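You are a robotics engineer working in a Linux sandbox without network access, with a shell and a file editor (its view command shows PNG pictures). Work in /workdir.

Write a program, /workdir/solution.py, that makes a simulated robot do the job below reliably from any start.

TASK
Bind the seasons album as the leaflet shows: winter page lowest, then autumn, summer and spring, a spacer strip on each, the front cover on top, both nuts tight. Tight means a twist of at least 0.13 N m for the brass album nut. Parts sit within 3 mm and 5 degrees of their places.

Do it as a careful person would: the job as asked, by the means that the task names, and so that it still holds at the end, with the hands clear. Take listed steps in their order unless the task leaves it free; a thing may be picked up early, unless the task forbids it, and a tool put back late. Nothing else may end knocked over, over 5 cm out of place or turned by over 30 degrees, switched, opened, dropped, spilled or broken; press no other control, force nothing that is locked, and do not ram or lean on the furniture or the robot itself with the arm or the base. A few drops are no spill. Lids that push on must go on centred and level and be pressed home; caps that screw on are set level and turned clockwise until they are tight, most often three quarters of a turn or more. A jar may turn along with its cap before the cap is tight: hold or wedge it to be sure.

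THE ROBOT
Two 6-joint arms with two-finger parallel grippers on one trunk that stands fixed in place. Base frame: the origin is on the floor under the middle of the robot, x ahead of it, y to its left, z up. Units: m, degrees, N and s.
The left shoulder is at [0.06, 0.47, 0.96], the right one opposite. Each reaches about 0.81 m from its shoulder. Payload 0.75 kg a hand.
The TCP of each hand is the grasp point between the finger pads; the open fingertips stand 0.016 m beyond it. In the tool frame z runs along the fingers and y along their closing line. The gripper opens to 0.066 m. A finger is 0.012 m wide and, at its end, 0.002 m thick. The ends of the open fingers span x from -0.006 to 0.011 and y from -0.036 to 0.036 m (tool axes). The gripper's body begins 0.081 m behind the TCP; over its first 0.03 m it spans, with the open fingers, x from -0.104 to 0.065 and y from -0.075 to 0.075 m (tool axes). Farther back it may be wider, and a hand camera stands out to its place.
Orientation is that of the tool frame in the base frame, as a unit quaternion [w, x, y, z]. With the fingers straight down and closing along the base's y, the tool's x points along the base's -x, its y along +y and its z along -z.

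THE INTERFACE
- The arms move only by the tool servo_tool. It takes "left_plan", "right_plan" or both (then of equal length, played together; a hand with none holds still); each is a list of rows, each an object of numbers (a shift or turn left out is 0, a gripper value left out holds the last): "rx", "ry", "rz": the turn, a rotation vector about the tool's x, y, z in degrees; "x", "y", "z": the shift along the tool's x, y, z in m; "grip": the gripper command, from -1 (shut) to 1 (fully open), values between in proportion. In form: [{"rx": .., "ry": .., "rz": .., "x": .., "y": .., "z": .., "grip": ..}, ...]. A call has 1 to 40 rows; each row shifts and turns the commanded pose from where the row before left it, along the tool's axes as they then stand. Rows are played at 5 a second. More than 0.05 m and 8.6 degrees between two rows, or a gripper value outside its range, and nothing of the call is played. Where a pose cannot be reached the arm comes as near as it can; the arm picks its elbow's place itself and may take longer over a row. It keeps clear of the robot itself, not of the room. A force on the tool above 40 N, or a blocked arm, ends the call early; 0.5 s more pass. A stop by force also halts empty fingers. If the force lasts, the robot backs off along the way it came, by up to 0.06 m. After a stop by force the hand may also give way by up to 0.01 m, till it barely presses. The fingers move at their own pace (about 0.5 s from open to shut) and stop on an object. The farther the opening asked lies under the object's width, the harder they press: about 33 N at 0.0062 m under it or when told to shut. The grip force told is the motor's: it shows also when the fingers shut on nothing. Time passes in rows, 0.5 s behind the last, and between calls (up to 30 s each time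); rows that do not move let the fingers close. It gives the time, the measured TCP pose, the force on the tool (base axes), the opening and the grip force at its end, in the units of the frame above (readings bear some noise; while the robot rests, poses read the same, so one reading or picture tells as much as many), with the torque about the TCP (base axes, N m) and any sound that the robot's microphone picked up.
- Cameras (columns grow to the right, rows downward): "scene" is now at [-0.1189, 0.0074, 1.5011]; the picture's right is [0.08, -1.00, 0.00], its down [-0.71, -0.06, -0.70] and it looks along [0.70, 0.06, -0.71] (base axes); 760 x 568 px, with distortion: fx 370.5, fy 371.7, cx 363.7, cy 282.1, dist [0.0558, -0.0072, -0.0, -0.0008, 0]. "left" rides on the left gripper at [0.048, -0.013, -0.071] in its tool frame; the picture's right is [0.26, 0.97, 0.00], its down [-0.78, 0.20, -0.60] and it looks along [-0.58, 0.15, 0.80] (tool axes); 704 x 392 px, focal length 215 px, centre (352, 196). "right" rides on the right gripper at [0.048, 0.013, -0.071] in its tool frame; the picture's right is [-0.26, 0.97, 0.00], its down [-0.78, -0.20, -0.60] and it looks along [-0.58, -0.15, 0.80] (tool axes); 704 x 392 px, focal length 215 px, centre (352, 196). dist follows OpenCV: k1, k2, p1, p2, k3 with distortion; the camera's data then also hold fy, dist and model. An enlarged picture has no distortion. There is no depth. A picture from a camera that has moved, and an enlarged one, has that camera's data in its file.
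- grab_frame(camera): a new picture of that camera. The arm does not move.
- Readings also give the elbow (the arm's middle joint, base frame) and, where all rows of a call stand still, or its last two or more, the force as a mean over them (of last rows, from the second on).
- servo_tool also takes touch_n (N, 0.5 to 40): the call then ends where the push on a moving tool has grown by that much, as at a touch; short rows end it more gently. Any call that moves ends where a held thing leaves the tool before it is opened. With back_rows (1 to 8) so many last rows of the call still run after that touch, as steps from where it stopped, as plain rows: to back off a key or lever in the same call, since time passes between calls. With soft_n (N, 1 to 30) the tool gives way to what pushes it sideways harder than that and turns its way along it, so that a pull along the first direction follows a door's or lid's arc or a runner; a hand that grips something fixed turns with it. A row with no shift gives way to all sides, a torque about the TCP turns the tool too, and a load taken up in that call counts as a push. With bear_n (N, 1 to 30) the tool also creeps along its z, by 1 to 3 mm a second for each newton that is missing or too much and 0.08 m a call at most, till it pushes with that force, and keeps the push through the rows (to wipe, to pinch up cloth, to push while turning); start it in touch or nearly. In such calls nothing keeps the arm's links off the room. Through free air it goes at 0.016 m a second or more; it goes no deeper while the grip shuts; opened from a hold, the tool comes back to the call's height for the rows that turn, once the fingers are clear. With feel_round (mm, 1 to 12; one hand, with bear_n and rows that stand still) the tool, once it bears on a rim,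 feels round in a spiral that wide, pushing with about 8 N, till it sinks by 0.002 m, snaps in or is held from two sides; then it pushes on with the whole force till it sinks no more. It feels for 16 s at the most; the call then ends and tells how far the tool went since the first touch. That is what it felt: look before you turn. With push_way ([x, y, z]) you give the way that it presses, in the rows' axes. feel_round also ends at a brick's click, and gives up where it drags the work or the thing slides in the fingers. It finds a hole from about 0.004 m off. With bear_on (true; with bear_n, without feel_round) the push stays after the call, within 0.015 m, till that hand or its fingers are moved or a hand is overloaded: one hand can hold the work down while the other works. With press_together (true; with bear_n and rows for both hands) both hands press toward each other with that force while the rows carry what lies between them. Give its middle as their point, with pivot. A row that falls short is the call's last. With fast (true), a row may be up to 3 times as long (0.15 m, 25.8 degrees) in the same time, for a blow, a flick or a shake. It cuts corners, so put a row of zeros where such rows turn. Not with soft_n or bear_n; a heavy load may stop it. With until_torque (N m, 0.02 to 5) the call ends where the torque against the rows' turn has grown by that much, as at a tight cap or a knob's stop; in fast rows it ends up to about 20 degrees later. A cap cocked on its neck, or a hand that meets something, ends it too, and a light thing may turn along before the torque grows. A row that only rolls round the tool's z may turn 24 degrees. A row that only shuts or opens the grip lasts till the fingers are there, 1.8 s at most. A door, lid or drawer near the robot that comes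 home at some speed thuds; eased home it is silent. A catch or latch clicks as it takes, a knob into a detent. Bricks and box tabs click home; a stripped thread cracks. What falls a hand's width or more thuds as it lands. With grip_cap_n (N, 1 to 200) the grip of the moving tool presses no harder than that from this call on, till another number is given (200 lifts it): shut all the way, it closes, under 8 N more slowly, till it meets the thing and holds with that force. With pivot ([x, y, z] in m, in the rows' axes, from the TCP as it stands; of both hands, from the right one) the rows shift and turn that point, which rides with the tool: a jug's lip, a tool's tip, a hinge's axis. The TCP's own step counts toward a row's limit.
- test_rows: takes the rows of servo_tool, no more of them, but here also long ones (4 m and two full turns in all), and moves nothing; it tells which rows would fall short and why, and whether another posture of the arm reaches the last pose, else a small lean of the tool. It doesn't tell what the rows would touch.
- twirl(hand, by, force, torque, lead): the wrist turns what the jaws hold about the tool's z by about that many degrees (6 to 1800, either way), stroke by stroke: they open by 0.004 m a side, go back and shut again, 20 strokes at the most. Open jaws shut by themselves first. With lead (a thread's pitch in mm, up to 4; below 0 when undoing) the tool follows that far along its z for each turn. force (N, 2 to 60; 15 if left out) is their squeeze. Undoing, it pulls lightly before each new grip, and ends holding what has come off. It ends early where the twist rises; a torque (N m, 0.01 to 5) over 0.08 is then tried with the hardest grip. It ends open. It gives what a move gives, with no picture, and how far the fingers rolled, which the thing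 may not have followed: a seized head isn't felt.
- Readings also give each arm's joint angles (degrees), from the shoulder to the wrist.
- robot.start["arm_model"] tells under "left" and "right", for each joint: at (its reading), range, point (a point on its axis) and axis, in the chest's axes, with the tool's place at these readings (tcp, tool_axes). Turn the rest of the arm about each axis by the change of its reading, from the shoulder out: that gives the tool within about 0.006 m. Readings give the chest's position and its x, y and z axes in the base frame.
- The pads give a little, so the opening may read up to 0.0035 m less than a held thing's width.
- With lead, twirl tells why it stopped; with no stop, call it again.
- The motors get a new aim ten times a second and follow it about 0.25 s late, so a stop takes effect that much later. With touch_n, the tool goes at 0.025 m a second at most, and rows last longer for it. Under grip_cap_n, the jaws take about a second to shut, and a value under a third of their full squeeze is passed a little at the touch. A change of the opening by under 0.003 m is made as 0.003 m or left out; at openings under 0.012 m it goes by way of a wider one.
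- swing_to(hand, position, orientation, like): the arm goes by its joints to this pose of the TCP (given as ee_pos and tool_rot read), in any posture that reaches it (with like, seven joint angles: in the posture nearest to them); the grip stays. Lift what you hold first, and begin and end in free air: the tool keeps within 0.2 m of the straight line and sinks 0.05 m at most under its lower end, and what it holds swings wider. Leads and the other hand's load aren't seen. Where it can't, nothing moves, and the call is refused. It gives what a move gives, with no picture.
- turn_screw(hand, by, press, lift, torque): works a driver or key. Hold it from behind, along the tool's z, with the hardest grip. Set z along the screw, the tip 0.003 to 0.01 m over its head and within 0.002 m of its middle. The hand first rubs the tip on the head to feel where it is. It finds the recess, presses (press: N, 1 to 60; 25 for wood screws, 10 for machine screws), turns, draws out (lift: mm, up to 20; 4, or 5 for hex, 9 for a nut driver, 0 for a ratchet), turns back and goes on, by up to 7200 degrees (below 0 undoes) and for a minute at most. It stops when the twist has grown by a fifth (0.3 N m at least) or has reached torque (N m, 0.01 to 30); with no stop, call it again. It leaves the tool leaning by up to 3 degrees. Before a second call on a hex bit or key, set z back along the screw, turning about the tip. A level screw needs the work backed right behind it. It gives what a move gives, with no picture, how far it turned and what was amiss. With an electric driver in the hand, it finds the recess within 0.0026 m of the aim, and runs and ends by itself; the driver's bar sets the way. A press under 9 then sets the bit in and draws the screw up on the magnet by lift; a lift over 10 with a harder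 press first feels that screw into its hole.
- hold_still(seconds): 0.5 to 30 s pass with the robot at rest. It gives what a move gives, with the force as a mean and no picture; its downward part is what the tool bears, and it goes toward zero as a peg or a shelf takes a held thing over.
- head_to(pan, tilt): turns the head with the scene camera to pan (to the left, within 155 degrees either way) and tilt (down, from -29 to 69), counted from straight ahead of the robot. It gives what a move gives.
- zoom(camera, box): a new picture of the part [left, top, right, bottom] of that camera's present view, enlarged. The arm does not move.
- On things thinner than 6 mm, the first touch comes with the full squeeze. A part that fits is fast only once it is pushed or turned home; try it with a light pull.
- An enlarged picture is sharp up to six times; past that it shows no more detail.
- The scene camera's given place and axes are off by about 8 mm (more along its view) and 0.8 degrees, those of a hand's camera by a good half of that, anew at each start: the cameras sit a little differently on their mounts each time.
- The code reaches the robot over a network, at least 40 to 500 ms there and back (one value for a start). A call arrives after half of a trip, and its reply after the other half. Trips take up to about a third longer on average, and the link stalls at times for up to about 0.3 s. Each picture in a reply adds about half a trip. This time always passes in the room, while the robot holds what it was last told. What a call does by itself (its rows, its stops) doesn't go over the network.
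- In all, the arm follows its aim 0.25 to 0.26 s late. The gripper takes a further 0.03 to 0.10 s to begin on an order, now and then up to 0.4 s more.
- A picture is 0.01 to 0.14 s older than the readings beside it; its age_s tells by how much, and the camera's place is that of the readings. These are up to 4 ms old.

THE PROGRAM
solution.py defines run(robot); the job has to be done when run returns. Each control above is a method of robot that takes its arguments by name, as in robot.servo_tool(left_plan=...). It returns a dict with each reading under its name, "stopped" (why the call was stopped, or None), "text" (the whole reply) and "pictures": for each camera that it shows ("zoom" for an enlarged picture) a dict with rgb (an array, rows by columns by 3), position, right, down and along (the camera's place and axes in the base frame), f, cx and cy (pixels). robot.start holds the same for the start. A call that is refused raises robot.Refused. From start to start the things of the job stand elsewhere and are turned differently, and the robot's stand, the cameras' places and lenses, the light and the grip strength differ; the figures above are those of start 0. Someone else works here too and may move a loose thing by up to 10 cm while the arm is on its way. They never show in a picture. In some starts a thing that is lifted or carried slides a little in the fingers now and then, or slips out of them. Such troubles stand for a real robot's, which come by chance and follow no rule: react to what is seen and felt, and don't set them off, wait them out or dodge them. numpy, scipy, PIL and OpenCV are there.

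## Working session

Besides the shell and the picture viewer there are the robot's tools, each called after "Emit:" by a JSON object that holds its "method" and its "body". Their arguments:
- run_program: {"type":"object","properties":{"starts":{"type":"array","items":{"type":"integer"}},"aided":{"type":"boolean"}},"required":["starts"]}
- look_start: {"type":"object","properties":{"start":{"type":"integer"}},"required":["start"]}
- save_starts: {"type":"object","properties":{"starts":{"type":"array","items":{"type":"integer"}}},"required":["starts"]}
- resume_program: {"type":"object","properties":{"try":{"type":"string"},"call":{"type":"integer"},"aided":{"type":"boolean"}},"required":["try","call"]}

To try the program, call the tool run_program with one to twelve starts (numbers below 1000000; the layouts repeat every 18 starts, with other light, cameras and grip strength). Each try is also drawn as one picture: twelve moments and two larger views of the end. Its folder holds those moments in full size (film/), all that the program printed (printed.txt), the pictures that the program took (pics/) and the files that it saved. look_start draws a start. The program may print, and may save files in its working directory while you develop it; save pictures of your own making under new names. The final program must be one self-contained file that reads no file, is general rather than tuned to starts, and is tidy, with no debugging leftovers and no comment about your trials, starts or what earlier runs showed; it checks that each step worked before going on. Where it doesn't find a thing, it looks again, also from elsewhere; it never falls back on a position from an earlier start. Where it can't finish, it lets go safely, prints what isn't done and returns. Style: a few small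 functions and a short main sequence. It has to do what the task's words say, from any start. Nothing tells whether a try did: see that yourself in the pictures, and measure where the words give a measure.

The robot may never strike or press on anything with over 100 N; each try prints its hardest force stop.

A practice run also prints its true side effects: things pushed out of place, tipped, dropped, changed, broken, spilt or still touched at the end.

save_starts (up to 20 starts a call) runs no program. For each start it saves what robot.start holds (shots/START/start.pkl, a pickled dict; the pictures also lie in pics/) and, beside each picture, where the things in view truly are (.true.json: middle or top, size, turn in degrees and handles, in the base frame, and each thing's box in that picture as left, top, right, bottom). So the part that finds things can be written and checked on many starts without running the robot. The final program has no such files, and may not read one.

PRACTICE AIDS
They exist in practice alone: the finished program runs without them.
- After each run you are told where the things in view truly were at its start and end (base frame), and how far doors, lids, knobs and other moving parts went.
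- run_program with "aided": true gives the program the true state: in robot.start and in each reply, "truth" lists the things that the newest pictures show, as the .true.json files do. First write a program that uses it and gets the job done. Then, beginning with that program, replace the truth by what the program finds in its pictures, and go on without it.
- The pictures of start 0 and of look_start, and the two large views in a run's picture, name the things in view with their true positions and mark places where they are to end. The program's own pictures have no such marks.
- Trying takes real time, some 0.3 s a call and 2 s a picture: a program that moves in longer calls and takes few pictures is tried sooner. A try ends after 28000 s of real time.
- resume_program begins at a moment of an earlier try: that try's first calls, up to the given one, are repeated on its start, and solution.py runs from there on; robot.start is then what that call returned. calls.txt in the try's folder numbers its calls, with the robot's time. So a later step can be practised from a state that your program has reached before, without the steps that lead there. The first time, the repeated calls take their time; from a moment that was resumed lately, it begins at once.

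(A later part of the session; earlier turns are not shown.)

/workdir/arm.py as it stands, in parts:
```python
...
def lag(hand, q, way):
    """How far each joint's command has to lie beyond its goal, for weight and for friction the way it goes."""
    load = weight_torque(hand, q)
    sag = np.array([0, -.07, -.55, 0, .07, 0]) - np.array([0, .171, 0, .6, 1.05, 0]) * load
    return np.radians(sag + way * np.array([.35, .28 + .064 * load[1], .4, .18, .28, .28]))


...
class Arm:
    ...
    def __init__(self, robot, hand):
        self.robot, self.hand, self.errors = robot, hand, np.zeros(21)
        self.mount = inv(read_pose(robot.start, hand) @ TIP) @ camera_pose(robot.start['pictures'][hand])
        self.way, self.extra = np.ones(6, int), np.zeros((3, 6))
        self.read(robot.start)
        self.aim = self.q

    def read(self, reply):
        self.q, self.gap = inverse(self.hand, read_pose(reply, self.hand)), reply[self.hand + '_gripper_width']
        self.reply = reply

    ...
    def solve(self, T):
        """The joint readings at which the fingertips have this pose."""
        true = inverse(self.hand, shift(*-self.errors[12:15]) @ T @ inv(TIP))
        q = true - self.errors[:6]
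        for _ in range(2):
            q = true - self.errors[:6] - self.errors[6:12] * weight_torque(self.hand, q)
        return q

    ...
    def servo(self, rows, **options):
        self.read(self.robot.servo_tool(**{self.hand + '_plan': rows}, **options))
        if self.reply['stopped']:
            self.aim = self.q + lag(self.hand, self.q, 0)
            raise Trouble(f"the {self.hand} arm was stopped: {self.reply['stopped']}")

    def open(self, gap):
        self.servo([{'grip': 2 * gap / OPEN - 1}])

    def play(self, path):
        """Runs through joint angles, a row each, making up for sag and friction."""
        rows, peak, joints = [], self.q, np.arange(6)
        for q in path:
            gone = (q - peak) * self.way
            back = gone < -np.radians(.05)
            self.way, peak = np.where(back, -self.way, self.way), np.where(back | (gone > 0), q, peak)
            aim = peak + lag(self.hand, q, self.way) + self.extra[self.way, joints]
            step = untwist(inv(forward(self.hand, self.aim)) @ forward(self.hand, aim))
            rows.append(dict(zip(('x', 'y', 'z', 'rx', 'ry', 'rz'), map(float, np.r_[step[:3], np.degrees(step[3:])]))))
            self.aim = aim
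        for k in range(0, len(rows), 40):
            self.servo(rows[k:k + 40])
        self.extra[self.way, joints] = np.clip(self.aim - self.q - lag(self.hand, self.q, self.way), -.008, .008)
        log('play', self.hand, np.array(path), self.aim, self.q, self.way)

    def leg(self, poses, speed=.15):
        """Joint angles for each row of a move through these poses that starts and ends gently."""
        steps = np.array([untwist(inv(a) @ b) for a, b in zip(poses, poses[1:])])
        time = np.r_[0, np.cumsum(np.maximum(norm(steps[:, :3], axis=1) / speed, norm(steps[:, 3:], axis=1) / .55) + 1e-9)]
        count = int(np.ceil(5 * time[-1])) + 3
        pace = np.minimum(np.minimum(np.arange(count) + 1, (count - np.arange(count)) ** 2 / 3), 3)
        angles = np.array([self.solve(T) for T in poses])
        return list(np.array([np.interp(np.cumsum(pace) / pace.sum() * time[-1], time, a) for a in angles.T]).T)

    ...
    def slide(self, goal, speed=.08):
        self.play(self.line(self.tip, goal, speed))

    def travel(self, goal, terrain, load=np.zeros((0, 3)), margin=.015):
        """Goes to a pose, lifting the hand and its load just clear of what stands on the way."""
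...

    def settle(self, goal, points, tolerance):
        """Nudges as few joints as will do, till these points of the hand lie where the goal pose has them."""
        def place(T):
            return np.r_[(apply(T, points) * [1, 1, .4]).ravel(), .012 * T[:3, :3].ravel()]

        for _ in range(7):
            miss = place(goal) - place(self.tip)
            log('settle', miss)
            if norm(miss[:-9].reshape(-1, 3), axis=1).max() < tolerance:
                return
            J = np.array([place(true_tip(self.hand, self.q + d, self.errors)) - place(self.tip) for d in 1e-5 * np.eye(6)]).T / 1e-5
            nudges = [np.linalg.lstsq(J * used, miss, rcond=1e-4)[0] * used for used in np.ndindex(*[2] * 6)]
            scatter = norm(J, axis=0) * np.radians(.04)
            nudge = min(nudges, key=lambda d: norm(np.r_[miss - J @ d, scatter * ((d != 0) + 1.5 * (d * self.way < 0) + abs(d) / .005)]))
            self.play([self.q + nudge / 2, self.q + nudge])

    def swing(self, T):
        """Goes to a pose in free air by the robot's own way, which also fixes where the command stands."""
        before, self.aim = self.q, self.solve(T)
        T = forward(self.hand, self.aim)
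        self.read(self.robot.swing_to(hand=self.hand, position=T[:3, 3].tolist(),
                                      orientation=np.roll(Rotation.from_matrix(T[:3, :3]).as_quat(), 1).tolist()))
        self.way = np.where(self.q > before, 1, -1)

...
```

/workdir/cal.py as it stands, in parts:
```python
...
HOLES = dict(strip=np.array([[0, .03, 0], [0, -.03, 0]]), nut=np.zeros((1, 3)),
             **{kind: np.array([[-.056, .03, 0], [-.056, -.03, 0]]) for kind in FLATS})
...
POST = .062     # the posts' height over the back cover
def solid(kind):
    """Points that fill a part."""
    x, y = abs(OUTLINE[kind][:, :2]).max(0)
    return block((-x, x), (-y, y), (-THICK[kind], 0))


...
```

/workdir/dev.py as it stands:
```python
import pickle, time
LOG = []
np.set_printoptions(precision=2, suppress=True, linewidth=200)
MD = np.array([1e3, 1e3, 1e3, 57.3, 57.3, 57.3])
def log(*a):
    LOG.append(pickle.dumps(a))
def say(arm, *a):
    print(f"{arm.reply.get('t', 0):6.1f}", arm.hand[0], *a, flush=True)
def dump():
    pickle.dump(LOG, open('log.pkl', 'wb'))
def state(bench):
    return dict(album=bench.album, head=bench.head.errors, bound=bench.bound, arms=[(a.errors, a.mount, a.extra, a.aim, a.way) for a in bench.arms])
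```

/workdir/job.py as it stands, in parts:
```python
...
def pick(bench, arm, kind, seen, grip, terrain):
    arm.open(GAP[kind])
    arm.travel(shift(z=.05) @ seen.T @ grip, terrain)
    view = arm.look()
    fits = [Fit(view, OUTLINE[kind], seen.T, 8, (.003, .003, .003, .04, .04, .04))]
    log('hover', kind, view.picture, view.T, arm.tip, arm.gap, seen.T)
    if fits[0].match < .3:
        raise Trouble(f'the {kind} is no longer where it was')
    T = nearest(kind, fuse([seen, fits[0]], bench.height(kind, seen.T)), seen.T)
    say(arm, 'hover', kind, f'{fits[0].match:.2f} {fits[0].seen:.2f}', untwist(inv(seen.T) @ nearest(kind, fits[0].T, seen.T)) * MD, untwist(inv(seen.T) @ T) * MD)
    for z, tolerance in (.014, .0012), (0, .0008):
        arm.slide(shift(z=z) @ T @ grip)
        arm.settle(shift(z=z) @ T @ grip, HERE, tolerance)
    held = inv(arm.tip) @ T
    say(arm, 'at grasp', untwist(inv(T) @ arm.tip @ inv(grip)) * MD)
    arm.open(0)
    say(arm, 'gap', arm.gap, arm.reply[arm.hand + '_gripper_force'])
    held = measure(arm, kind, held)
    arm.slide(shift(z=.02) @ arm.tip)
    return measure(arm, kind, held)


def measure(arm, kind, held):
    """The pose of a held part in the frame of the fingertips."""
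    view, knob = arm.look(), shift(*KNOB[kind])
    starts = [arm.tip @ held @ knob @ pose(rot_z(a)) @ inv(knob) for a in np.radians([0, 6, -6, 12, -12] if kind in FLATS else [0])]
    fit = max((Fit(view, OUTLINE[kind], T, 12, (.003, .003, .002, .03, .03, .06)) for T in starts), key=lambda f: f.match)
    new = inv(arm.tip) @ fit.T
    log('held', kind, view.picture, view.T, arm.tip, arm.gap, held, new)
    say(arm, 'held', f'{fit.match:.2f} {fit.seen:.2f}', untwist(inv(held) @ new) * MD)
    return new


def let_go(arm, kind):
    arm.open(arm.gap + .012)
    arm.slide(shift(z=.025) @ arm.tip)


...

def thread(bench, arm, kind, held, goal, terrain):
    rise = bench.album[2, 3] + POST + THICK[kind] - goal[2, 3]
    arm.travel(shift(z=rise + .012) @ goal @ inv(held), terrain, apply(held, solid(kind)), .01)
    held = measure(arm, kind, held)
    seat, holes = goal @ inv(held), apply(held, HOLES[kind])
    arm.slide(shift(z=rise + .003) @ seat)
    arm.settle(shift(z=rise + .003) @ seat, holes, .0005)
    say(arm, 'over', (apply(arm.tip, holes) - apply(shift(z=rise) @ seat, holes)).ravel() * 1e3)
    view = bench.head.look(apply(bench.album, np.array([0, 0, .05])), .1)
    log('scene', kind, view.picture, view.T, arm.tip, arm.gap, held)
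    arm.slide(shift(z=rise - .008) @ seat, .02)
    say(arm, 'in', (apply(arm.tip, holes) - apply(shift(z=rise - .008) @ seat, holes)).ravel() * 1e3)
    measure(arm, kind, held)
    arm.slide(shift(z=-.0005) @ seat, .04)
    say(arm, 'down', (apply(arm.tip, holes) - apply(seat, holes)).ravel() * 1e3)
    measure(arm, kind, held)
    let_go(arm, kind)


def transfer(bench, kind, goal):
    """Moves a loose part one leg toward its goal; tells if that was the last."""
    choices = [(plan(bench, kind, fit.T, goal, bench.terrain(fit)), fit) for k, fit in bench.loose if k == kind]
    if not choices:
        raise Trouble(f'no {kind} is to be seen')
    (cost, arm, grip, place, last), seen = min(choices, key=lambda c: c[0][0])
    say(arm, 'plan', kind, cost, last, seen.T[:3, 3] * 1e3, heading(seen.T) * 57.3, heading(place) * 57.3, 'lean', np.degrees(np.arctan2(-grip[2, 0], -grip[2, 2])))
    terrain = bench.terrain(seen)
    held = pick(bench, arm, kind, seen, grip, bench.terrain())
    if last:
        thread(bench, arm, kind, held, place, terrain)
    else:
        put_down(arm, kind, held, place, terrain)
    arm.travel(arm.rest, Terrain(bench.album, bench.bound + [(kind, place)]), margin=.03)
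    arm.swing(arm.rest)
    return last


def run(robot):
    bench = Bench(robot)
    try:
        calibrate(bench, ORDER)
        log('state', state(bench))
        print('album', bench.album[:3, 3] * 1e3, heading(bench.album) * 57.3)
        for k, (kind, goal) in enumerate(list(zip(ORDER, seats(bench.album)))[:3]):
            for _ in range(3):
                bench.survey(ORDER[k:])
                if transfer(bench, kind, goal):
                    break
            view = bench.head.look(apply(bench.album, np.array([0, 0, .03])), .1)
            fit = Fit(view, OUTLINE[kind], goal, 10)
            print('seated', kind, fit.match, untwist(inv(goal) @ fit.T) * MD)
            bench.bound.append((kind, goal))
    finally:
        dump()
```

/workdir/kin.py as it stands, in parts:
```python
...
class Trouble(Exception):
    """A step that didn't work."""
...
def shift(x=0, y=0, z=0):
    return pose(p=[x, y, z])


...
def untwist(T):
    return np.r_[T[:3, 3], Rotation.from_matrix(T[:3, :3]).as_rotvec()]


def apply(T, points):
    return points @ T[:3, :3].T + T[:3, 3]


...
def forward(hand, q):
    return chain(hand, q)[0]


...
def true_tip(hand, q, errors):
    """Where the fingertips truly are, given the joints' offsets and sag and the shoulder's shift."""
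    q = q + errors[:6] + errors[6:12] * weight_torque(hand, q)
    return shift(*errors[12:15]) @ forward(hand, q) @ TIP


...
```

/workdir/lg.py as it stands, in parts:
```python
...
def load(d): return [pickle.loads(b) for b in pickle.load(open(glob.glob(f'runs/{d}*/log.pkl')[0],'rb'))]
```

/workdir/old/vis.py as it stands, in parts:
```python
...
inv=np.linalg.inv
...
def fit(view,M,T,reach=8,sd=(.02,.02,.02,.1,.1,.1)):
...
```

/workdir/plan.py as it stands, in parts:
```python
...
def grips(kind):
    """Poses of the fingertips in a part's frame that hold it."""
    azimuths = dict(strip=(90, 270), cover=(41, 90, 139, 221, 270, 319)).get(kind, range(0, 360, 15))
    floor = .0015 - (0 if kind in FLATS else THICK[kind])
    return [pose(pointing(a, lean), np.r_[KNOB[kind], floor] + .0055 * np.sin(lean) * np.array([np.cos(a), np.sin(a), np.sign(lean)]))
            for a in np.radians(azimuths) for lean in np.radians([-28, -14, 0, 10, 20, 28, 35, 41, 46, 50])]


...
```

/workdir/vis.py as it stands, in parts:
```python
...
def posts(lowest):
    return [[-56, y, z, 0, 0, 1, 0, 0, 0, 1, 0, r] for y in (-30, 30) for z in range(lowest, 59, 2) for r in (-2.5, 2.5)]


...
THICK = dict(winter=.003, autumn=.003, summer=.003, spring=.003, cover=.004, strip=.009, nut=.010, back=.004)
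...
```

View /workdir/v/a.png

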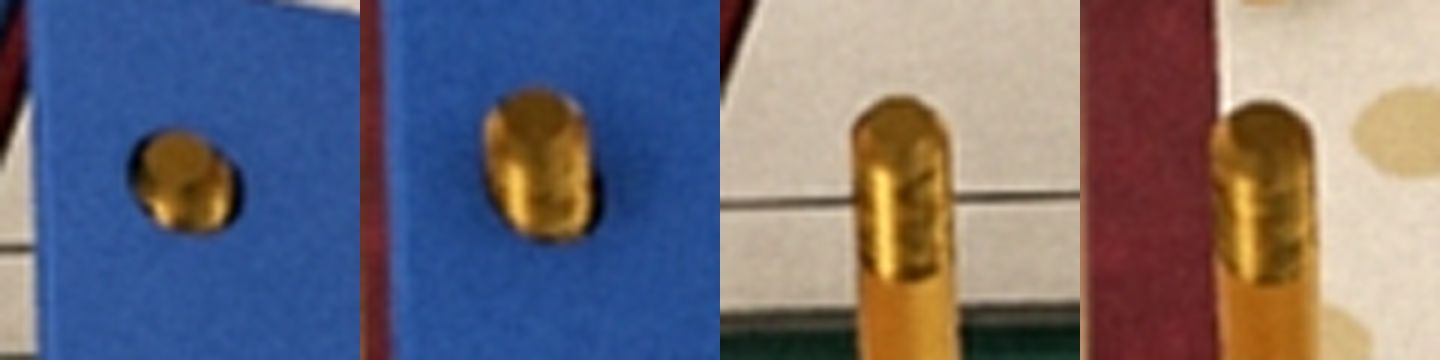

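```bash
cd /workdir && python3 - <<'E'
s=open('vis.py').read()
s=s.replace("for z in range(lowest, 59, 2) for r in (-2.5, 2.5)]","for z in range(lowest, 59, 2) for r in (-2.9, 2.9)]")
open('vis.py','w').write(s)
s=open('arm.py').read()
s=s.replace("np.array([.35, .28 + .064 * load[1], .4, .18, .28, .28])","np.array([.22, .28 + .064 * load[1], .28, .12, .17, .17])")
s=s.replace("self.way, self.extra = np.ones(6, int), np.zeros((3, 6))","self.way, self.extra = np.zeros(6), np.zeros(6)")
a=s.index("    def play(self");b=s.index("    def leg(self")
s=s[:a]+'''    def play(self, path, wiggle=0):
        """Runs through joint angles, a row each, making up for sag and friction; the wrist may wiggle on the way."""
        rows, peak = [], self.q
        for k, q in enumerate(path):
            gone = q - peak
            moves = (gone * self.way > 0) | (abs(gone) > np.radians(.12))
            self.way, peak = np.where(moves, np.sign(gone), self.way), np.where(moves, q, peak)
            if wiggle:
                self.way[3:], peak[3:] = 0, q[3:]
            aim = peak + lag(self.hand, q, self.way) + self.extra
            size = wiggle * min(1, (len(path) - 1 - k) / 2)
            aim[3:] += size * np.array([np.cos(1.3 * k) / np.sin(q[4]), np.sin(1.3 * k), -np.cos(1.3 * k) / np.tan(q[4])])
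            step = untwist(inv(forward(self.hand, self.aim)) @ forward(self.hand, aim))
            rows.append(dict(zip(('x', 'y', 'z', 'rx', 'ry', 'rz'), map(float, np.r_[step[:3], np.degrees(step[3:])]))))
            self.aim = aim
        for k in range(0, len(rows), 40):
            self.servo(rows[k:k + 40])
        log('play', self.hand, np.array(path), self.aim, self.q, self.way, wiggle, self.extra)
        self.extra = np.clip(self.extra + .3 * (peak - self.q), -.008, .008)

'''+s[b:]
a=s.index("    def settle(self");b=s.index("    def swing(self")
s=s[:a]+'''    def over(self, goal, points):
        """Joint angles for a pose, with the wrist making up for big joints that are too near to be moved."""
        q = self.solve(goal)
        q[:3] = np.where((abs(q - self.q) < np.radians(.2))[:3] & [True, False, True], self.q[:3], q[:3])

        def misses(wrist):
            T = true_tip(self.hand, np.r_[q[:3], wrist], self.errors)
            return np.r_[(apply(T, points) - apply(goal, points))[:, :2].ravel(), .02 * (T - goal)[:3, :3].ravel()]
        return np.r_[q[:3], least_squares(misses, q[3:], gtol=None).x]

    def wiggle(self, goal, points, rows=10, size=.01):
        self.play(np.linspace(self.q, self.over(goal, points), rows + 1)[1:], size)

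    def settle(self, goal, points, tolerance):
        """Moves till these points of the hand lie where the goal pose has them, as well as sticking joints allow."""
        for _ in range(6):
            miss = (apply(goal, points) - apply(self.tip, points)) * [1, 1, .7]
            log('settle', miss)
            if norm(miss, axis=1).max() < tolerance:
                return
            self.wiggle(goal, points, 5, .007)

'''+s[b:]
s=s.replace("self.way = np.where(self.q > before, 1, -1)","self.way = np.sign(self.q - before)")
s=s.replace("self.aim = self.q + lag(self.hand, self.q, 0)\n","self.aim, self.way = self.q, np.zeros(6)\n")
open('arm.py','w').write(s)
s=open('job.py').read()
a=s.index("def thread(");b=s.index("def transfer(")
s=s[:a]+'''def thread(bench, arm, kind, held, goal, terrain):
    rise = bench.album[2, 3] + POST + THICK[kind] - goal[2, 3]
    arm.travel(shift(z=rise + .012) @ goal @ inv(held), terrain, apply(held, solid(kind)), .01)
    held = measure(arm, kind, held)
    arm.slide(shift(z=rise + .004) @ goal @ inv(held))
    arm.settle(shift(z=rise + .003) @ goal @ inv(held), apply(held, HOLES[kind]), .001)
    def where():
        return apply(inv(goal) @ arm.tip @ held, HOLES[kind]) - HOLES[kind]
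    say(arm, 'over', rise * 1e3, where().ravel() * 1e3)
    for stage in range(16):
        up = where()[:, 2].mean()
        if up < .001:
            break
        step = .005 if up > rise - .006 else .008
        arm.wiggle(shift(z=max(up - step, -.001)) @ goal @ inv(held), apply(held, HOLES[kind]), 12, WIG)
        before = held
        held = measure(arm, kind, held, False)
        say(arm, 'stage', where().ravel() * 1e3, 'tilt', untwist(inv(goal) @ arm.tip @ held)[3:] * 57.3, 'slip', untwist(inv(before) @ held)[3:] * 57.3, arm.reply[arm.hand + '_wrist_force'])
    let_go(arm, kind)


'''+s[b:]
s=s.replace("def measure(arm, kind, held):","def measure(arm, kind, held, loud=True):").replace("    say(arm, 'held',","    if loud or fit.match < .5: say(arm, 'held',")
s=s.replace("for z, tolerance in (.014, .0012), (0, .0008):","for z, tolerance in (.014, .002), (0, .0015):")
s=s.replace("HERE = ","WIG = .01\nHERE = ")
s=s.replace("""            bench.bound.append((kind, goal))""","""            if fit.match < .4 or norm(untwist(inv(goal) @ fit.T)[:3]) > .004:
                return
            bench.bound.append((kind, goal))""")
s=s.replace("""    arm.open(0)
""","""    arm.open(0)
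    if arm.gap < .01:
        raise Trouble('missed')
""")
s=s.replace("""    finally:
        dump()""","""    except Trouble as e:
        print(e)
    finally:
        dump()""")
open('job.py','w').write(s)
s=open('plan.py').read()
s=s.replace("floor = .0015 -","floor = .001 -")
open('plan.py','w').write(s)
E
./mk.sh kin.py dev.py vis.py arm.py cal.py plan.py job.py
cat > pr.sh <<'E'
#!/bin/bash
# print the filtered output of the last run
n=$(ls runs | tail -1 | cut -c1-3); for d in runs/${n}_*; do echo "== $d"; grep -E "$1" $d/printed.txt | cut -c1-${2:-170}; done
E
chmod +x pr.sh
```

```text
940 solution.py
```

Emit:
{"method": "run_program", "body": {"starts": [9,10,13]}}

```text
start 9: the program ran to its end; ended at 236 s after 162 calls; force stops 0; side effects: none; picture: runs/014_start9/film.png
truly, at the start (base frame, m): winter page middle [0.394, 0.435, 0.763], turned -90.0 degrees; spacer strip middle [0.506, -0.035, 0.753], turned -90.0 degrees; autumn page middle [0.506, 0.27, 0.763], turned -90.0 degrees; spacer strip middle [0.506, -0.09, 0.753], turned -90.0 degrees; summer page middle [0.506, 0.435, 0.763], turned -90.0 degrees; spacer strip middle [0.506, -0.145, 0.753], turned -90.0 degrees; spring page middle [0.394, -0.07, 0.763], turned -90.0 degrees; spacer strip middle [0.512, -0.216, 0.753], turned -82.0 degrees; album front cover middle [0.394, 0.27, 0.764], turned -90.0 degrees; brass album nut middle [0.404, -0.19, 0.754], turned -90.0 degrees; brass album nut middle [0.42, -0.242, 0.754], turned -95.0 degrees; album board middle [0.446, 0.1, 0.748], turned -90.0 degrees; album back cover middle [0.506, 0.1, 0.782], turned -90.0 degrees; word stamp middle [0.62, -0.13, 0.777], turned -90.0 degrees; album leaflet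 middle [0.674, 0.16, 0.876], turned -90.0 degrees; word stamp middle [0.62, -0.23, 0.777], turned -90.0 degrees
truly, at the end (base frame, m): winter page middle [0.507, 0.099, 0.759], turned -90.0 degrees; spacer strip middle [0.506, -0.035, 0.753], turned -90.0 degrees; autumn page middle [0.506, 0.27, 0.763], turned -90.0 degrees; spacer strip middle [0.506, -0.09, 0.753], turned -90.0 degrees; summer page middle [0.506, 0.435, 0.763], turned -90.0 degrees; spacer strip middle [0.506, -0.145, 0.753], turned -90.0 degrees; spring page middle [0.394, -0.07, 0.763], turned -90.0 degrees; spacer strip middle [0.507, 0.156, 0.76], turned -89.0 degrees; album front cover middle [0.394, 0.27, 0.764], turned -90.0 degrees; brass album nut middle [0.404, -0.19, 0.754], turned -90.0 degrees; brass album nut middle [0.42, -0.242, 0.754], turned -95.0 degrees; half-made scrapbook page middle [0.44, -0.595, 0.74], its own corners [[0.356, -0.53, 0.74], [0.374, -0.679, 0.74], [0.523, -0.661, 0.74], [0.505, -0.512, 0.74]], 100% lying open; flat card middle [0.609, -0.54, 0.8], turned 0.0 degrees; chipboard tag middle [0.594, -0.37, 0.8], turned -90.0 degrees; flat card middle [0.631, -0.54, 0.8], turned 0.0 degrees; chipboard tag middle [0.616, -0.37, 0.8], turned -90.0 degrees
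-0.8   0.49 -0.02] [12.4, -11.1, -5.2]
seated winter 0.6702140563373233 [-0.17  0.19  0.84 -0.44 -0.04  0.09]
  47.6 r plan strip 5.677973101047945 False [ 513.15 -213.62  756.54] -81.60275352279814 -59.628959354156954 lean 9.999999999999996
 135.7 r hover strip 0.84 1.00 [-0.25  0.38 -0.95 -0.51 -0.16  0.14] [-0.13  0.01 -0.03 -0.01 -0.    0.08]
 145.5 r at grasp [-0.08 -0.44 -0.23 -0.07 -0.01 -0.1 ]
 147.0 r gap 0.017 21.6
 147.0 r held 0.69 0.65 [-0.4   0.4  -1.05 -0.33 -0.2   0.08]
 148.8 r held 0.76 0.65 [ 0.02  0.09 -0.11 -0.04 -0.24  0.03]
 154.7 r put [-0.33  2.49  1.13  0.4   0.09  0.02]
 127.0 l plan strip 0.9700389255879895 True [367.58  41.57 756.54] 120.35223182409004 90.38208985475566 lean 9.999999999999996
 174.2 l hover strip 0.78 1.00 [ 0.34 -0.13 -1.16 -0.22 -2.42  0.09] [ 0.14  0.13  0.01  0.   -0.01  0.04]
 179.3 l at grasp [-0.51  0.13 -0.47  0.23  0.1   0.21]
 180.3 l gap 0.017 22.3
 180.3 l held 0.71 0.54 [-0.14 -0.93 -2.01 -0.38 -2.63 -0.04]
 182.0 l held 0.66 0.54 [-0.46  0.43  1.36 -0.36  1.78 -0.03]
 185.6 l held 0.80 0.54 [ 0.29  0.01 -0.21 -0.13  0.31  0.28]
 195.1 l over 59.00000000000005 [ 0.53  0.38 62.64  0.25  0.38 62.42]
 198.1 l stage [-0.18 -1.43 58.23 -0.23 -1.43 58.2 ] tilt [ 0.02 -0.13 -0.04] slip [ 0.05 -0.32  0.09] [-6.6, 4.3, 1.1]
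 201.2 l stage [ 0.19 -1.51 53.3   0.47 -1.51 53.03] tilt [0.25 0.54 0.26] slip [ 0.34  0.42 -0.02] [3.0, -2.9, 2.2]
 204.4 l stage [-0.53 -0.76 49.28 -0.25 -0.76 49.47] tilt [-0.18  0.2   0.27] slip [0.15 0.02 0.08] [3.0, -1.2, 3.3]
 207.5 l stage [ 0.24 -0.67 41.69  0.03 -0.66 42.96] tilt [-1.22  0.1  -0.2 ] slip [-1.15 -0.2  -0.23] [-2.2, 1.7, 2.2]
 210.6 l stage [ 0.12  0.26 34.37 -0.05  0.26 34.24] tilt [ 0.12  0.   -0.16] slip [ 0.42  0.47 -0.11] [-9.9, 8.1, 1.4]
 213.8 l stage [ 0.31  0.16 27.52  0.15  0.16 27.19] tilt [ 0.32  0.43 -0.15] slip [ 0.2   0.66 -0.01] [-1.4, 2.1, 2.6]
 216.9 l stage [-0.01  0.01 21.19 -0.65  0.04 22.96] tilt [-1.69 -0.56 -0.6 ] slip [-1.76 -0.42 -0.5 ] [0.8, 0.0, 2.8]
 220.0 l stage [-0.19  0.15 13.42 -0.28  0.15 13.43] tilt [-0.01 -0.07 -0.08] slip [ 0.18  0.22 -0.03] [-11.3, 7.3, 2.0]
 223.2 l stage [-0.49 -0.71  8.26 -0.54 -0.71  8.4 ] tilt [-0.14 -0.2  -0.05] slip [-0.12 -0.14 -0.08] [-9.1, 6.4, 3.7]
 226.3 l held 0.50 0.54 [ 0.73 -0.34 -1.17 -0.17 -0.    0.56]
 226.3 l stage [ 0.18 -0.76  0.44  0.81 -0.75  0.99] tilt [-0.53  0.15  0.61] slip [-0.17 -0.    0.56] [-7.1, 5.4, 4.0]
seated strip 0.4779581574516829 [-1.22  6.88 -6.73  2.2   0.41  0.78]

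start 10: the program ran to its end; ended at 230 s after 153 calls; force stops 0; side effects: none; picture: runs/014_start10/film.png
truly, at the start (base frame, m): winter page middle [0.294, 0.285, 0.763], turned -90.0 degrees; spacer strip middle [0.406, -0.185, 0.753], turned -90.0 degrees; autumn page middle [0.406, 0.12, 0.763], turned -90.0 degrees; spacer strip middle [0.406, -0.24, 0.753], turned -90.0 degrees; summer page middle [0.406, 0.285, 0.763], turned -90.0 degrees; spacer strip middle [0.406, -0.295, 0.753], turned -90.0 degrees; spring page middle [0.294, -0.22, 0.763], turned -90.0 degrees; spacer strip middle [0.406, -0.35, 0.753], turned -90.0 degrees; album front cover middle [0.294, 0.12, 0.764], turned -90.0 degrees; brass album nut middle [0.304, -0.34, 0.754], turned -90.0 degrees; brass album nut middle [0.304, -0.4, 0.754], turned -90.0 degrees; album board middle [0.346, -0.05, 0.748], turned -90.0 degrees; album back cover middle [0.406, -0.05, 0.782], turned -90.0 degrees; album leaflet middle [0.574, 0.01, 0.876], turned -90.0 degrees; word stamp middle [0.52, -0.28, 0.777], turned -90.0 degrees; craft mat middle [0.57, -0.03, 0.741], turned -90.0 degrees
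truly, at the end (base frame, m): winter page middle [0.406, -0.05, 0.759], turned -90.0 degrees; spacer strip middle [0.406, 0.006, 0.76], turned -90.0 degrees; autumn page middle [0.406, 0.12, 0.763], turned -90.0 degrees; spacer strip middle [0.406, -0.24, 0.753], turned -90.0 degrees; summer page middle [0.406, 0.285, 0.763], turned -90.0 degrees; spacer strip middle [0.406, -0.295, 0.753], turned -90.0 degrees; spring page middle [0.294, -0.22, 0.763], turned -90.0 degrees; spacer strip middle [0.406, -0.35, 0.753], turned -90.0 degrees; album front cover middle [0.294, 0.12, 0.764], turned -90.0 degrees; brass album nut middle [0.304, -0.34, 0.754], turned -90.0 degrees; brass album nut middle [0.304, -0.4, 0.754], turned -90.0 degrees; chipboard tag middle [0.495, -0.52, 0.8], turned -90.0 degrees; chipboard tag middle [0.517, -0.52, 0.8], turned -90.0 degrees; glitter jar middle [0.37, 0.66, 0.768], turned -80.0 degrees; glue bottle middle [0.45, 0.65, 0.8], turned -110.0 degrees; card offcut middle [0.275, 0.64, 0.741], turned -125.0 degrees
5 -0.36] slip [ 0.3   0.3  -0.16] [-3.6, -3.7, 2.5]
 142.1 r stage [-0.41  0.87 31.72 -0.35  0.87 31.46] tilt [0.25 0.12 0.06] slip [0.35 0.14 0.07] [-6.3, -6.8, 3.1]
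 145.4 r stage [ 0.59 -0.25 22.46  0.67 -0.25 22.05] tilt [0.39 0.19 0.08] slip [0.4  0.07 0.03] [-4.5, -3.9, 3.1]
 148.6 r stage [ 0.26  0.2  16.11  0.52  0.2  16.24] tilt [-0.12  0.58  0.24] slip [-0.09  0.56  0.16] [-6.8, -7.9, 1.4]
 151.9 r stage [-0.64  0.46  8.74 -0.46  0.46  8.81] tilt [-0.06 -0.04  0.18] slip [-0.06 -0.04 -0.07] [-7.4, -9.8, 2.9]
 155.1 r stage [-0.62 -0.24  0.92 -0.71 -0.24  0.74] tilt [ 0.18  0.31 -0.09] slip [ 0.07  0.18 -0.  ] [1.9, 1.9, 1.6]
seated winter 0.5582570736686995 [-0.59 -1.55  1.72 -0.07 -0.13 -0.06]
 165.3 r plan strip 1.9360850450870541 True [ 407.05 -186.43  756.15] -90.32196620540604 -90.33264306781297 lean 9.999999999999996
 173.5 r hover strip 0.77 1.00 [ 0.46  0.23 -0.05 -0.15  0.92 -0.05] [ 0.23  0.17 -0.04 -0.01  0.01 -0.01]
 178.6 r at grasp [-0.9   0.22  0.56  0.17  0.02  0.08]
 179.8 r gap 0.0171 20.9
 179.8 r held 0.70 0.65 [-0.97  0.37 -0.05  0.29  0.85 -0.21]
 181.6 r held 0.70 0.65 [ 0.05  0.07 -0.24  0.01 -0.37  0.04]
 185.3 r held 0.79 0.65 [-0.07  0.01 -0.1   0.12 -0.63  0.  ]
 190.2 r over 58.99999999999994 [ 0.44  0.34 62.82  0.3   0.34 63.11]
 193.2 r stage [ 1.07 -0.35 55.71  1.12 -0.34 56.32] tilt [-0.57  0.42  0.05] slip [ 0.04  0.28 -0.04] [-7.7, -11.9, 1.7]
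 196.5 r stage [-0.97  0.7  52.77 -0.96  0.7  52.65] tilt [ 0.11 -0.15  0.01] slip [-0.   -0.47 -0.01] [-5.0, -7.5, 0.8]
 199.7 r stage [-1.18 -0.54 47.33 -1.41 -0.54 47.67] tilt [-0.33 -1.6  -0.21] slip [-0.68 -1.54 -0.33] [4.7, 7.3, 7.1]
 202.9 r stage [-1.    0.94 47.97 -0.94  0.94 48.07] tilt [-0.1   0.4   0.06] slip [-0.44  0.07  0.12] [3.0, 5.6, 0.8]
 206.2 r stage [ 0.77 -0.03 36.24  0.56 -0.03 36.82] tilt [-0.55 -0.21 -0.2 ] slip [-0.   -0.39 -0.12] [-4.5, -5.6, 2.0]
 209.4 r stage [ 0.41 -0.25 25.58  0.42 -0.25 26.26] tilt [-0.64 -0.15  0.  ] slip [ 0.02 -0.36 -0.07] [3.4, 4.9, 2.5]
 212.6 r stage [ 0.41  0.52 16.1   0.35  0.54 17.57] tilt [-1.41 -0.18 -0.06] slip [-1.   -0.24 -0.18] [1.2, 2.9, 3.1]
 215.8 r stage [ 0.61 -0.76  6.86  0.52 -0.76  6.99] tilt [-0.13 -0.83 -0.09] slip [ 0.23 -0.52  0.04] [-6.2, -9.9, 2.0]
 219.1 r held 0.46 0.61 [-0.28  0.08  0.16 -0.47 -0.8   0.54]
 219.1 r stage [-0.59  0.17  0.8   0.03  0.17  0.82] tilt [-0.01 -1.07  0.59] slip [-0.47 -0.8   0.54] [2.8, 2.9, 5.5]
seated strip 0.614874357930479 [-0.41 -4.66  6.18 -1.    2.06  0.22]

start 13: the program ran to its end; ended at 250 s after 154 calls; force stops 0; side effects: none; picture: runs/014_start13/film.png
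truly, at the start (base frame, m): winter page middle [0.444, 0.435, 0.763], turned -90.0 degrees; spacer strip middle [0.556, -0.035, 0.753], turned -90.0 degrees; autumn page middle [0.556, 0.27, 0.763], turned -90.0 degrees; spacer strip middle [0.556, -0.09, 0.753], turned -90.0 degrees; summer page middle [0.556, 0.435, 0.763], turned -90.0 degrees; spacer strip middle [0.556, -0.145, 0.753], turned -90.0 degrees; spring page middle [0.444, -0.07, 0.763], turned -90.0 degrees; spacer strip middle [0.556, -0.2, 0.753], turned -90.0 degrees; album front cover middle [0.428, 0.286, 0.764], turned 92.0 degrees; brass album nut middle [0.454, -0.19, 0.754], turned -90.0 degrees; brass album nut middle [0.441, -0.268, 0.754], turned 159.0 degrees; album board middle [0.496, 0.1, 0.748], turned -90.0 degrees; album back cover middle [0.556, 0.1, 0.782], turned -90.0 degrees; album leaflet middle [0.724, 0.16, 0.876], turned -90.0 degrees; ink pad middle [0.72, 0.52, 0.748], turned -90.0 degrees
truly, at the end (base frame, m): winter page middle [0.556, 0.1, 0.759], turned -90.0 degrees; spacer strip middle [0.556, -0.035, 0.753], turned -90.0 degrees; autumn page middle [0.556, 0.27, 0.763], turned -90.0 degrees; spacer strip middle [0.556, -0.09, 0.753], turned -90.0 degrees; summer page middle [0.556, 0.435, 0.763], turned -90.0 degrees; spacer strip middle [0.556, 0.156, 0.76], turned -90.0 degrees; spring page middle [0.444, -0.07, 0.763], turned -90.0 degrees; spacer strip middle [0.556, -0.2, 0.753], turned -90.0 degrees; album front cover middle [0.428, 0.286, 0.764], turned 92.0 degrees; brass album nut middle [0.454, -0.19, 0.754], turned -90.0 degrees; brass album nut middle [0.441, -0.268, 0.754], turned 159.0 degrees; half-made scrapbook page middle [0.49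, -0.595, 0.74], its own corners [[0.406, -0.53, 0.74], [0.425, -0.679, 0.74], [0.574, -0.66, 0.74], [0.555, -0.511, 0.74]], 100% lying open; flat card middle [0.659, -0.54, 0.8], turned 0.0 degrees; chipboard tag middle [0.645, -0.37, 0.8], turned -90.0 degrees; card offcut middle [0.425, 0.79, 0.741], turned -125.0 degrees; flat card middle [0.681, -0.54, 0.8], turned 0.0 degrees
02 0.05 0.04] [3.6, -3.6, 1.9]
 130.3 l stage [-0.01  0.54  0.43  0.14  0.54  0.65] tilt [-0.21 -0.45  0.15] slip [-0.03 -0.02  0.05] [-14.0, 10.2, 2.2]
seated winter 0.6304444012349739 [-0.64 -1.58  1.07 -0.31  0.04 -0.07]
  56.8 r plan strip 6.768168255000014 False [ 553.64 -151.83  757.71] -90.9248630409313 -60.95443111121609 lean 20.00000000000001
 151.4 r hover strip 0.65 1.00 [ 0.5   0.15 -0.63  0.7   0.09  0.03] [ 0.26 -0.07 -0.02  0.01 -0.   -0.02]
 155.2 r at grasp [-0.24  1.22  1.11  0.14 -0.01 -0.24]
 156.9 r gap 0.0168 33.4
 156.9 r held 0.64 0.47 [-0.67 -0.07  0.1   0.78  0.21  0.24]
 158.9 r held 0.67 0.47 [ 0.13  0.11 -0.21 -0.13  0.2  -0.15]
 165.8 r put [-0.68  0.2   2.71 -0.    0.01  0.18]
 141.6 l plan strip 1.6947781151864252 True [416.15  35.16 757.7 ] 118.70285667526144 89.05661809769653 lean 9.999999999999996
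 186.0 l hover strip 0.81 1.00 [-0.27 -0.37 -0.07 -0.04 -1.12  0.2 ] [-0.13 -0.26 -0.07 -0.01 -0.01  0.14]
 193.3 l at grasp [ 0.69  0.43 -0.5  -0.14 -0.16 -0.  ]
 194.4 l gap 0.0168 33.3
 194.4 l held 0.64 0.60 [ 0.94 -0.2  -0.55 -0.37 -2.08 -0.2 ]
 196.5 l held 0.63 0.61 [-0.11  0.13  0.45  0.22  2.02  0.09]
 200.3 l held 0.82 0.61 [ 0.09 -0.02 -0.12 -0.19 -0.03  0.07]
 207.4 l over 59.00000000000005 [ 0.38  0.47 61.79  0.51  0.47 61.68]
 210.5 l stage [ 1.33  0.35 56.99  1.51  0.35 56.85] tilt [0.13 0.14 0.17] slip [-0.09  0.07 -0.07] [-8.6, 4.1, 1.5]
 214.0 l stage [ 1.58  0.55 49.77  1.64  0.55 49.32] tilt [0.43 0.4  0.06] slip [ 0.07  0.39 -0.01] [-13.9, 9.0, 1.0]
 217.5 l stage [ 0.4  -0.69 42.86  0.44 -0.69 43.1 ] tilt [-0.22  0.46  0.04] slip [ 0.03  0.38 -0.04] [0.6, 0.5, 3.3]
 220.9 l stage [-0.41 -0.18 34.83 -0.3  -0.18 34.51] tilt [ 0.3  -0.66  0.1 ] slip [ 0.07 -0.99  0.17] [-12.3, 9.7, 1.7]
 224.4 l stage [-0.34 -0.11 24.83 -0.35 -0.1  25.48] tilt [-0.62 -0.57 -0.  ] slip [-0.36  0.07 -0.1 ] [2.3, -1.2, 2.9]
 227.8 l stage [ 0.29 -0.95 17.73 -0.   -0.95 18.31] tilt [-0.55  0.75 -0.28] slip [-0.15  0.67 -0.12] [3.0, -1.7, 2.4]
 231.3 l stage [0.44 0.67 9.04 0.49 0.67 9.09] tilt [-0.05  1.21  0.05] slip [-0.52  0.78 -0.05] [-15.7, 9.4, 2.0]
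 234.8 l stage [ 0.37 -0.    1.46  0.48 -0.    1.82] tilt [-0.34  0.9   0.1 ] slip [-0.53  0.83  0.08] [-14.9, 11.8, 2.4]
 238.2 l held 0.49 0.61 [-0.06  0.   -0.04 -0.   -0.11 -0.1 ]
 238.2 l stage [-0.2  -0.33  0.83 -0.24 -0.33  1.07] tilt [-0.23 -0.12 -0.04] slip [-0.   -0.11 -0.1 ] [-15.6, 9.7, 3.6]
seated strip 0.45612807369822117 [ -2.47  11.33 -11.52   2.52   9.26  -0.03]
```

```bash
cd /workdir && for s in 9 10 13; do echo == $s; sed -n '1,/seated/p' runs/014_start$s/printed.txt | grep -E "stage|over|gap" | sed 's/\] \[[^]]*\]$/]/' | cut -c8-140; done
```

```text
== 9
l hover winter 0.75 0.74 [-0.08 -0.13 -0.17 -0.37  0.24  0.13]
l gap 0.0307 21.9
l over 62.00000000000006 [ 0.09 -0.65 64.16  0.02 -0.65 63.98]
l stage [ 0.86  0.68 60.09  1.02  0.68 59.81] tilt [0.27 0.56 0.15] slip [-0.27  0.29  0.08]
l stage [-0.68 -0.81 56.23 -0.49 -0.81 56.5 ] tilt [-0.26  0.53  0.18] slip [-0.18  0.31  0.07]
l stage [-0.75 -0.1  54.01 -0.4  -0.1  53.99] tilt [0.02 0.56 0.34] slip [-0.25  0.48  0.14]
l stage [-0.92 -0.07 48.77 -0.75 -0.07 49.41] tilt [-0.62  2.04  0.15] slip [-0.8   1.68  0.12]
l stage [ 0.46 -0.26 40.39  0.49 -0.26 40.62] tilt [-0.22  0.34  0.03] slip [-0.28  0.31  0.06]
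l stage [-0.75 -0.16 33.27 -0.51 -0.16 33.58] tilt [-0.3   0.68  0.23] slip [-0.36  0.53  0.09]
l stage [-0.55  0.15 25.88 -0.31  0.15 26.08] tilt [-0.2   1.01  0.22] slip [-0.45  0.78  0.18]
l stage [-0.18  0.05 18.19 -0.12  0.05 18.35] tilt [-0.15  1.15  0.05] slip [-0.35  0.62  0.13]
l stage [-0.19 -0.6  10.78 -0.33 -0.6  11.37] tilt [-0.56  1.28 -0.14] slip [-0.37  1.13  0.22]
l stage [-0.32 -0.41  3.09  0.04 -0.41  3.47] tilt [-0.36  0.89  0.34] slip [-0.55  0.8   0.23]
l stage [-0.35  0.57  0.59 -0.05  0.57  1.18] tilt [-0.56  0.6   0.28] slip [-0.8   0.49 -0.02]
== 10
l hover winter 0.79 0.55 [ 0.28  0.42 -0.02  0.23 -0.27  0.05]
l gap 0.0308 20.8
r hover winter 0.80 0.72 [ 0.   -0.01 -1.77  0.07 -0.42 -0.1 ]
r gap 0.0301 20.4
r over 61.99999999999994 [ 0.1   0.02 64.1   0.1   0.02 64.32]
r stage [-2.09  0.21 62.28 -2.37  0.22 61.49] tilt [ 0.76  1.65 -0.26] slip [ 0.82  1.07 -0.14]
r stage [-0.99 -0.38 57.86 -1.03 -0.38 57.9 ] tilt [-0.03  0.12 -0.04] slip [ 0.14  0.1  -0.05]
r stage [-0.45 -0.72 52.93 -0.43 -0.72 52.78] tilt [ 0.14 -0.02  0.02] slip [ 0.09  0.07 -0.05]
r stage [-0.76 -0.85 46.12 -0.7  -0.84 45.61] tilt [ 0.49 -0.08  0.06] slip [ 0.31  0.05 -0.1 ]
r stage [ 0.4   0.74 38.18  0.02  0.75 37.88] tilt [ 0.29  0.25 -0.36] slip [ 0.3   0.3  -0.16]
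r stage [-0.41  0.87 31.72 -0.35  0.87 31.46] tilt [0.25 0.12 0.06] slip [0.35 0.14 0.07]
r stage [ 0.59 -0.25 22.46  0.67 -0.25 22.05] tilt [0.39 0.19 0.08] slip [0.4  0.07 0.03]
r stage [ 0.26  0.2  16.11  0.52  0.2  16.24] tilt [-0.12  0.58  0.24] slip [-0.09  0.56  0.16]
r stage [-0.64  0.46  8.74 -0.46  0.46  8.81] tilt [-0.06 -0.04  0.18] slip [-0.06 -0.04 -0.07]
r stage [-0.62 -0.24  0.92 -0.71 -0.24  0.74] tilt [ 0.18  0.31 -0.09] slip [ 0.07  0.18 -0.  ]
== 13
l hover winter 0.74 0.68 [ 0.41 -0.04 -0.3  -0.    0.23  0.1 ]
l gap 0.0298 33.2
l over 62.00000000000006 [ 0.19 -0.81 65.03  0.16 -0.81 64.87]
l stage [-0.26 -0.86 56.21 -0.23 -0.86 56.56] tilt [-0.33  0.16  0.03] slip [-0.18  0.15 -0.03]
l stage [ 0.4   0.81 52.02  0.38  0.81 52.03] tilt [-0.01  0.   -0.02] slip [-0.01 -0.02 -0.02]
l stage [-0.98 -0.91 42.9  -0.98 -0.91 43.26] tilt [-0.34  0.33  0.  ] slip [-0.05  0.08 -0.02]
l stage [-0.66  0.39 35.51 -0.63  0.39 35.38] tilt [ 0.12 -0.1   0.03] slip [ 0.01  0.02 -0.03]
l stage [-0.9  -0.29 27.09 -0.73 -0.29 27.55] tilt [-0.44  0.21  0.16] slip [-0.12  0.15  0.01]
l stage [-0.68  0.67 19.48 -0.46  0.67 19.68] tilt [-0.19 -0.02  0.21] slip [-0.07  0.17 -0.05]
l stage [-0.25  0.55 13.21  0.1   0.55 13.37] tilt [-0.15 -0.31  0.34] slip [-0.18  0.06  0.03]
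l stage [-0.24  0.66  6.47 -0.27  0.66  6.47] tilt [-0.01 -0.36 -0.03] slip [0.02 0.05 0.04]
l stage [-0.01  0.54  0.43  0.14  0.54  0.65] tilt [-0.21 -0.45  0.15] slip [-0.03 -0.02  0.05]
```

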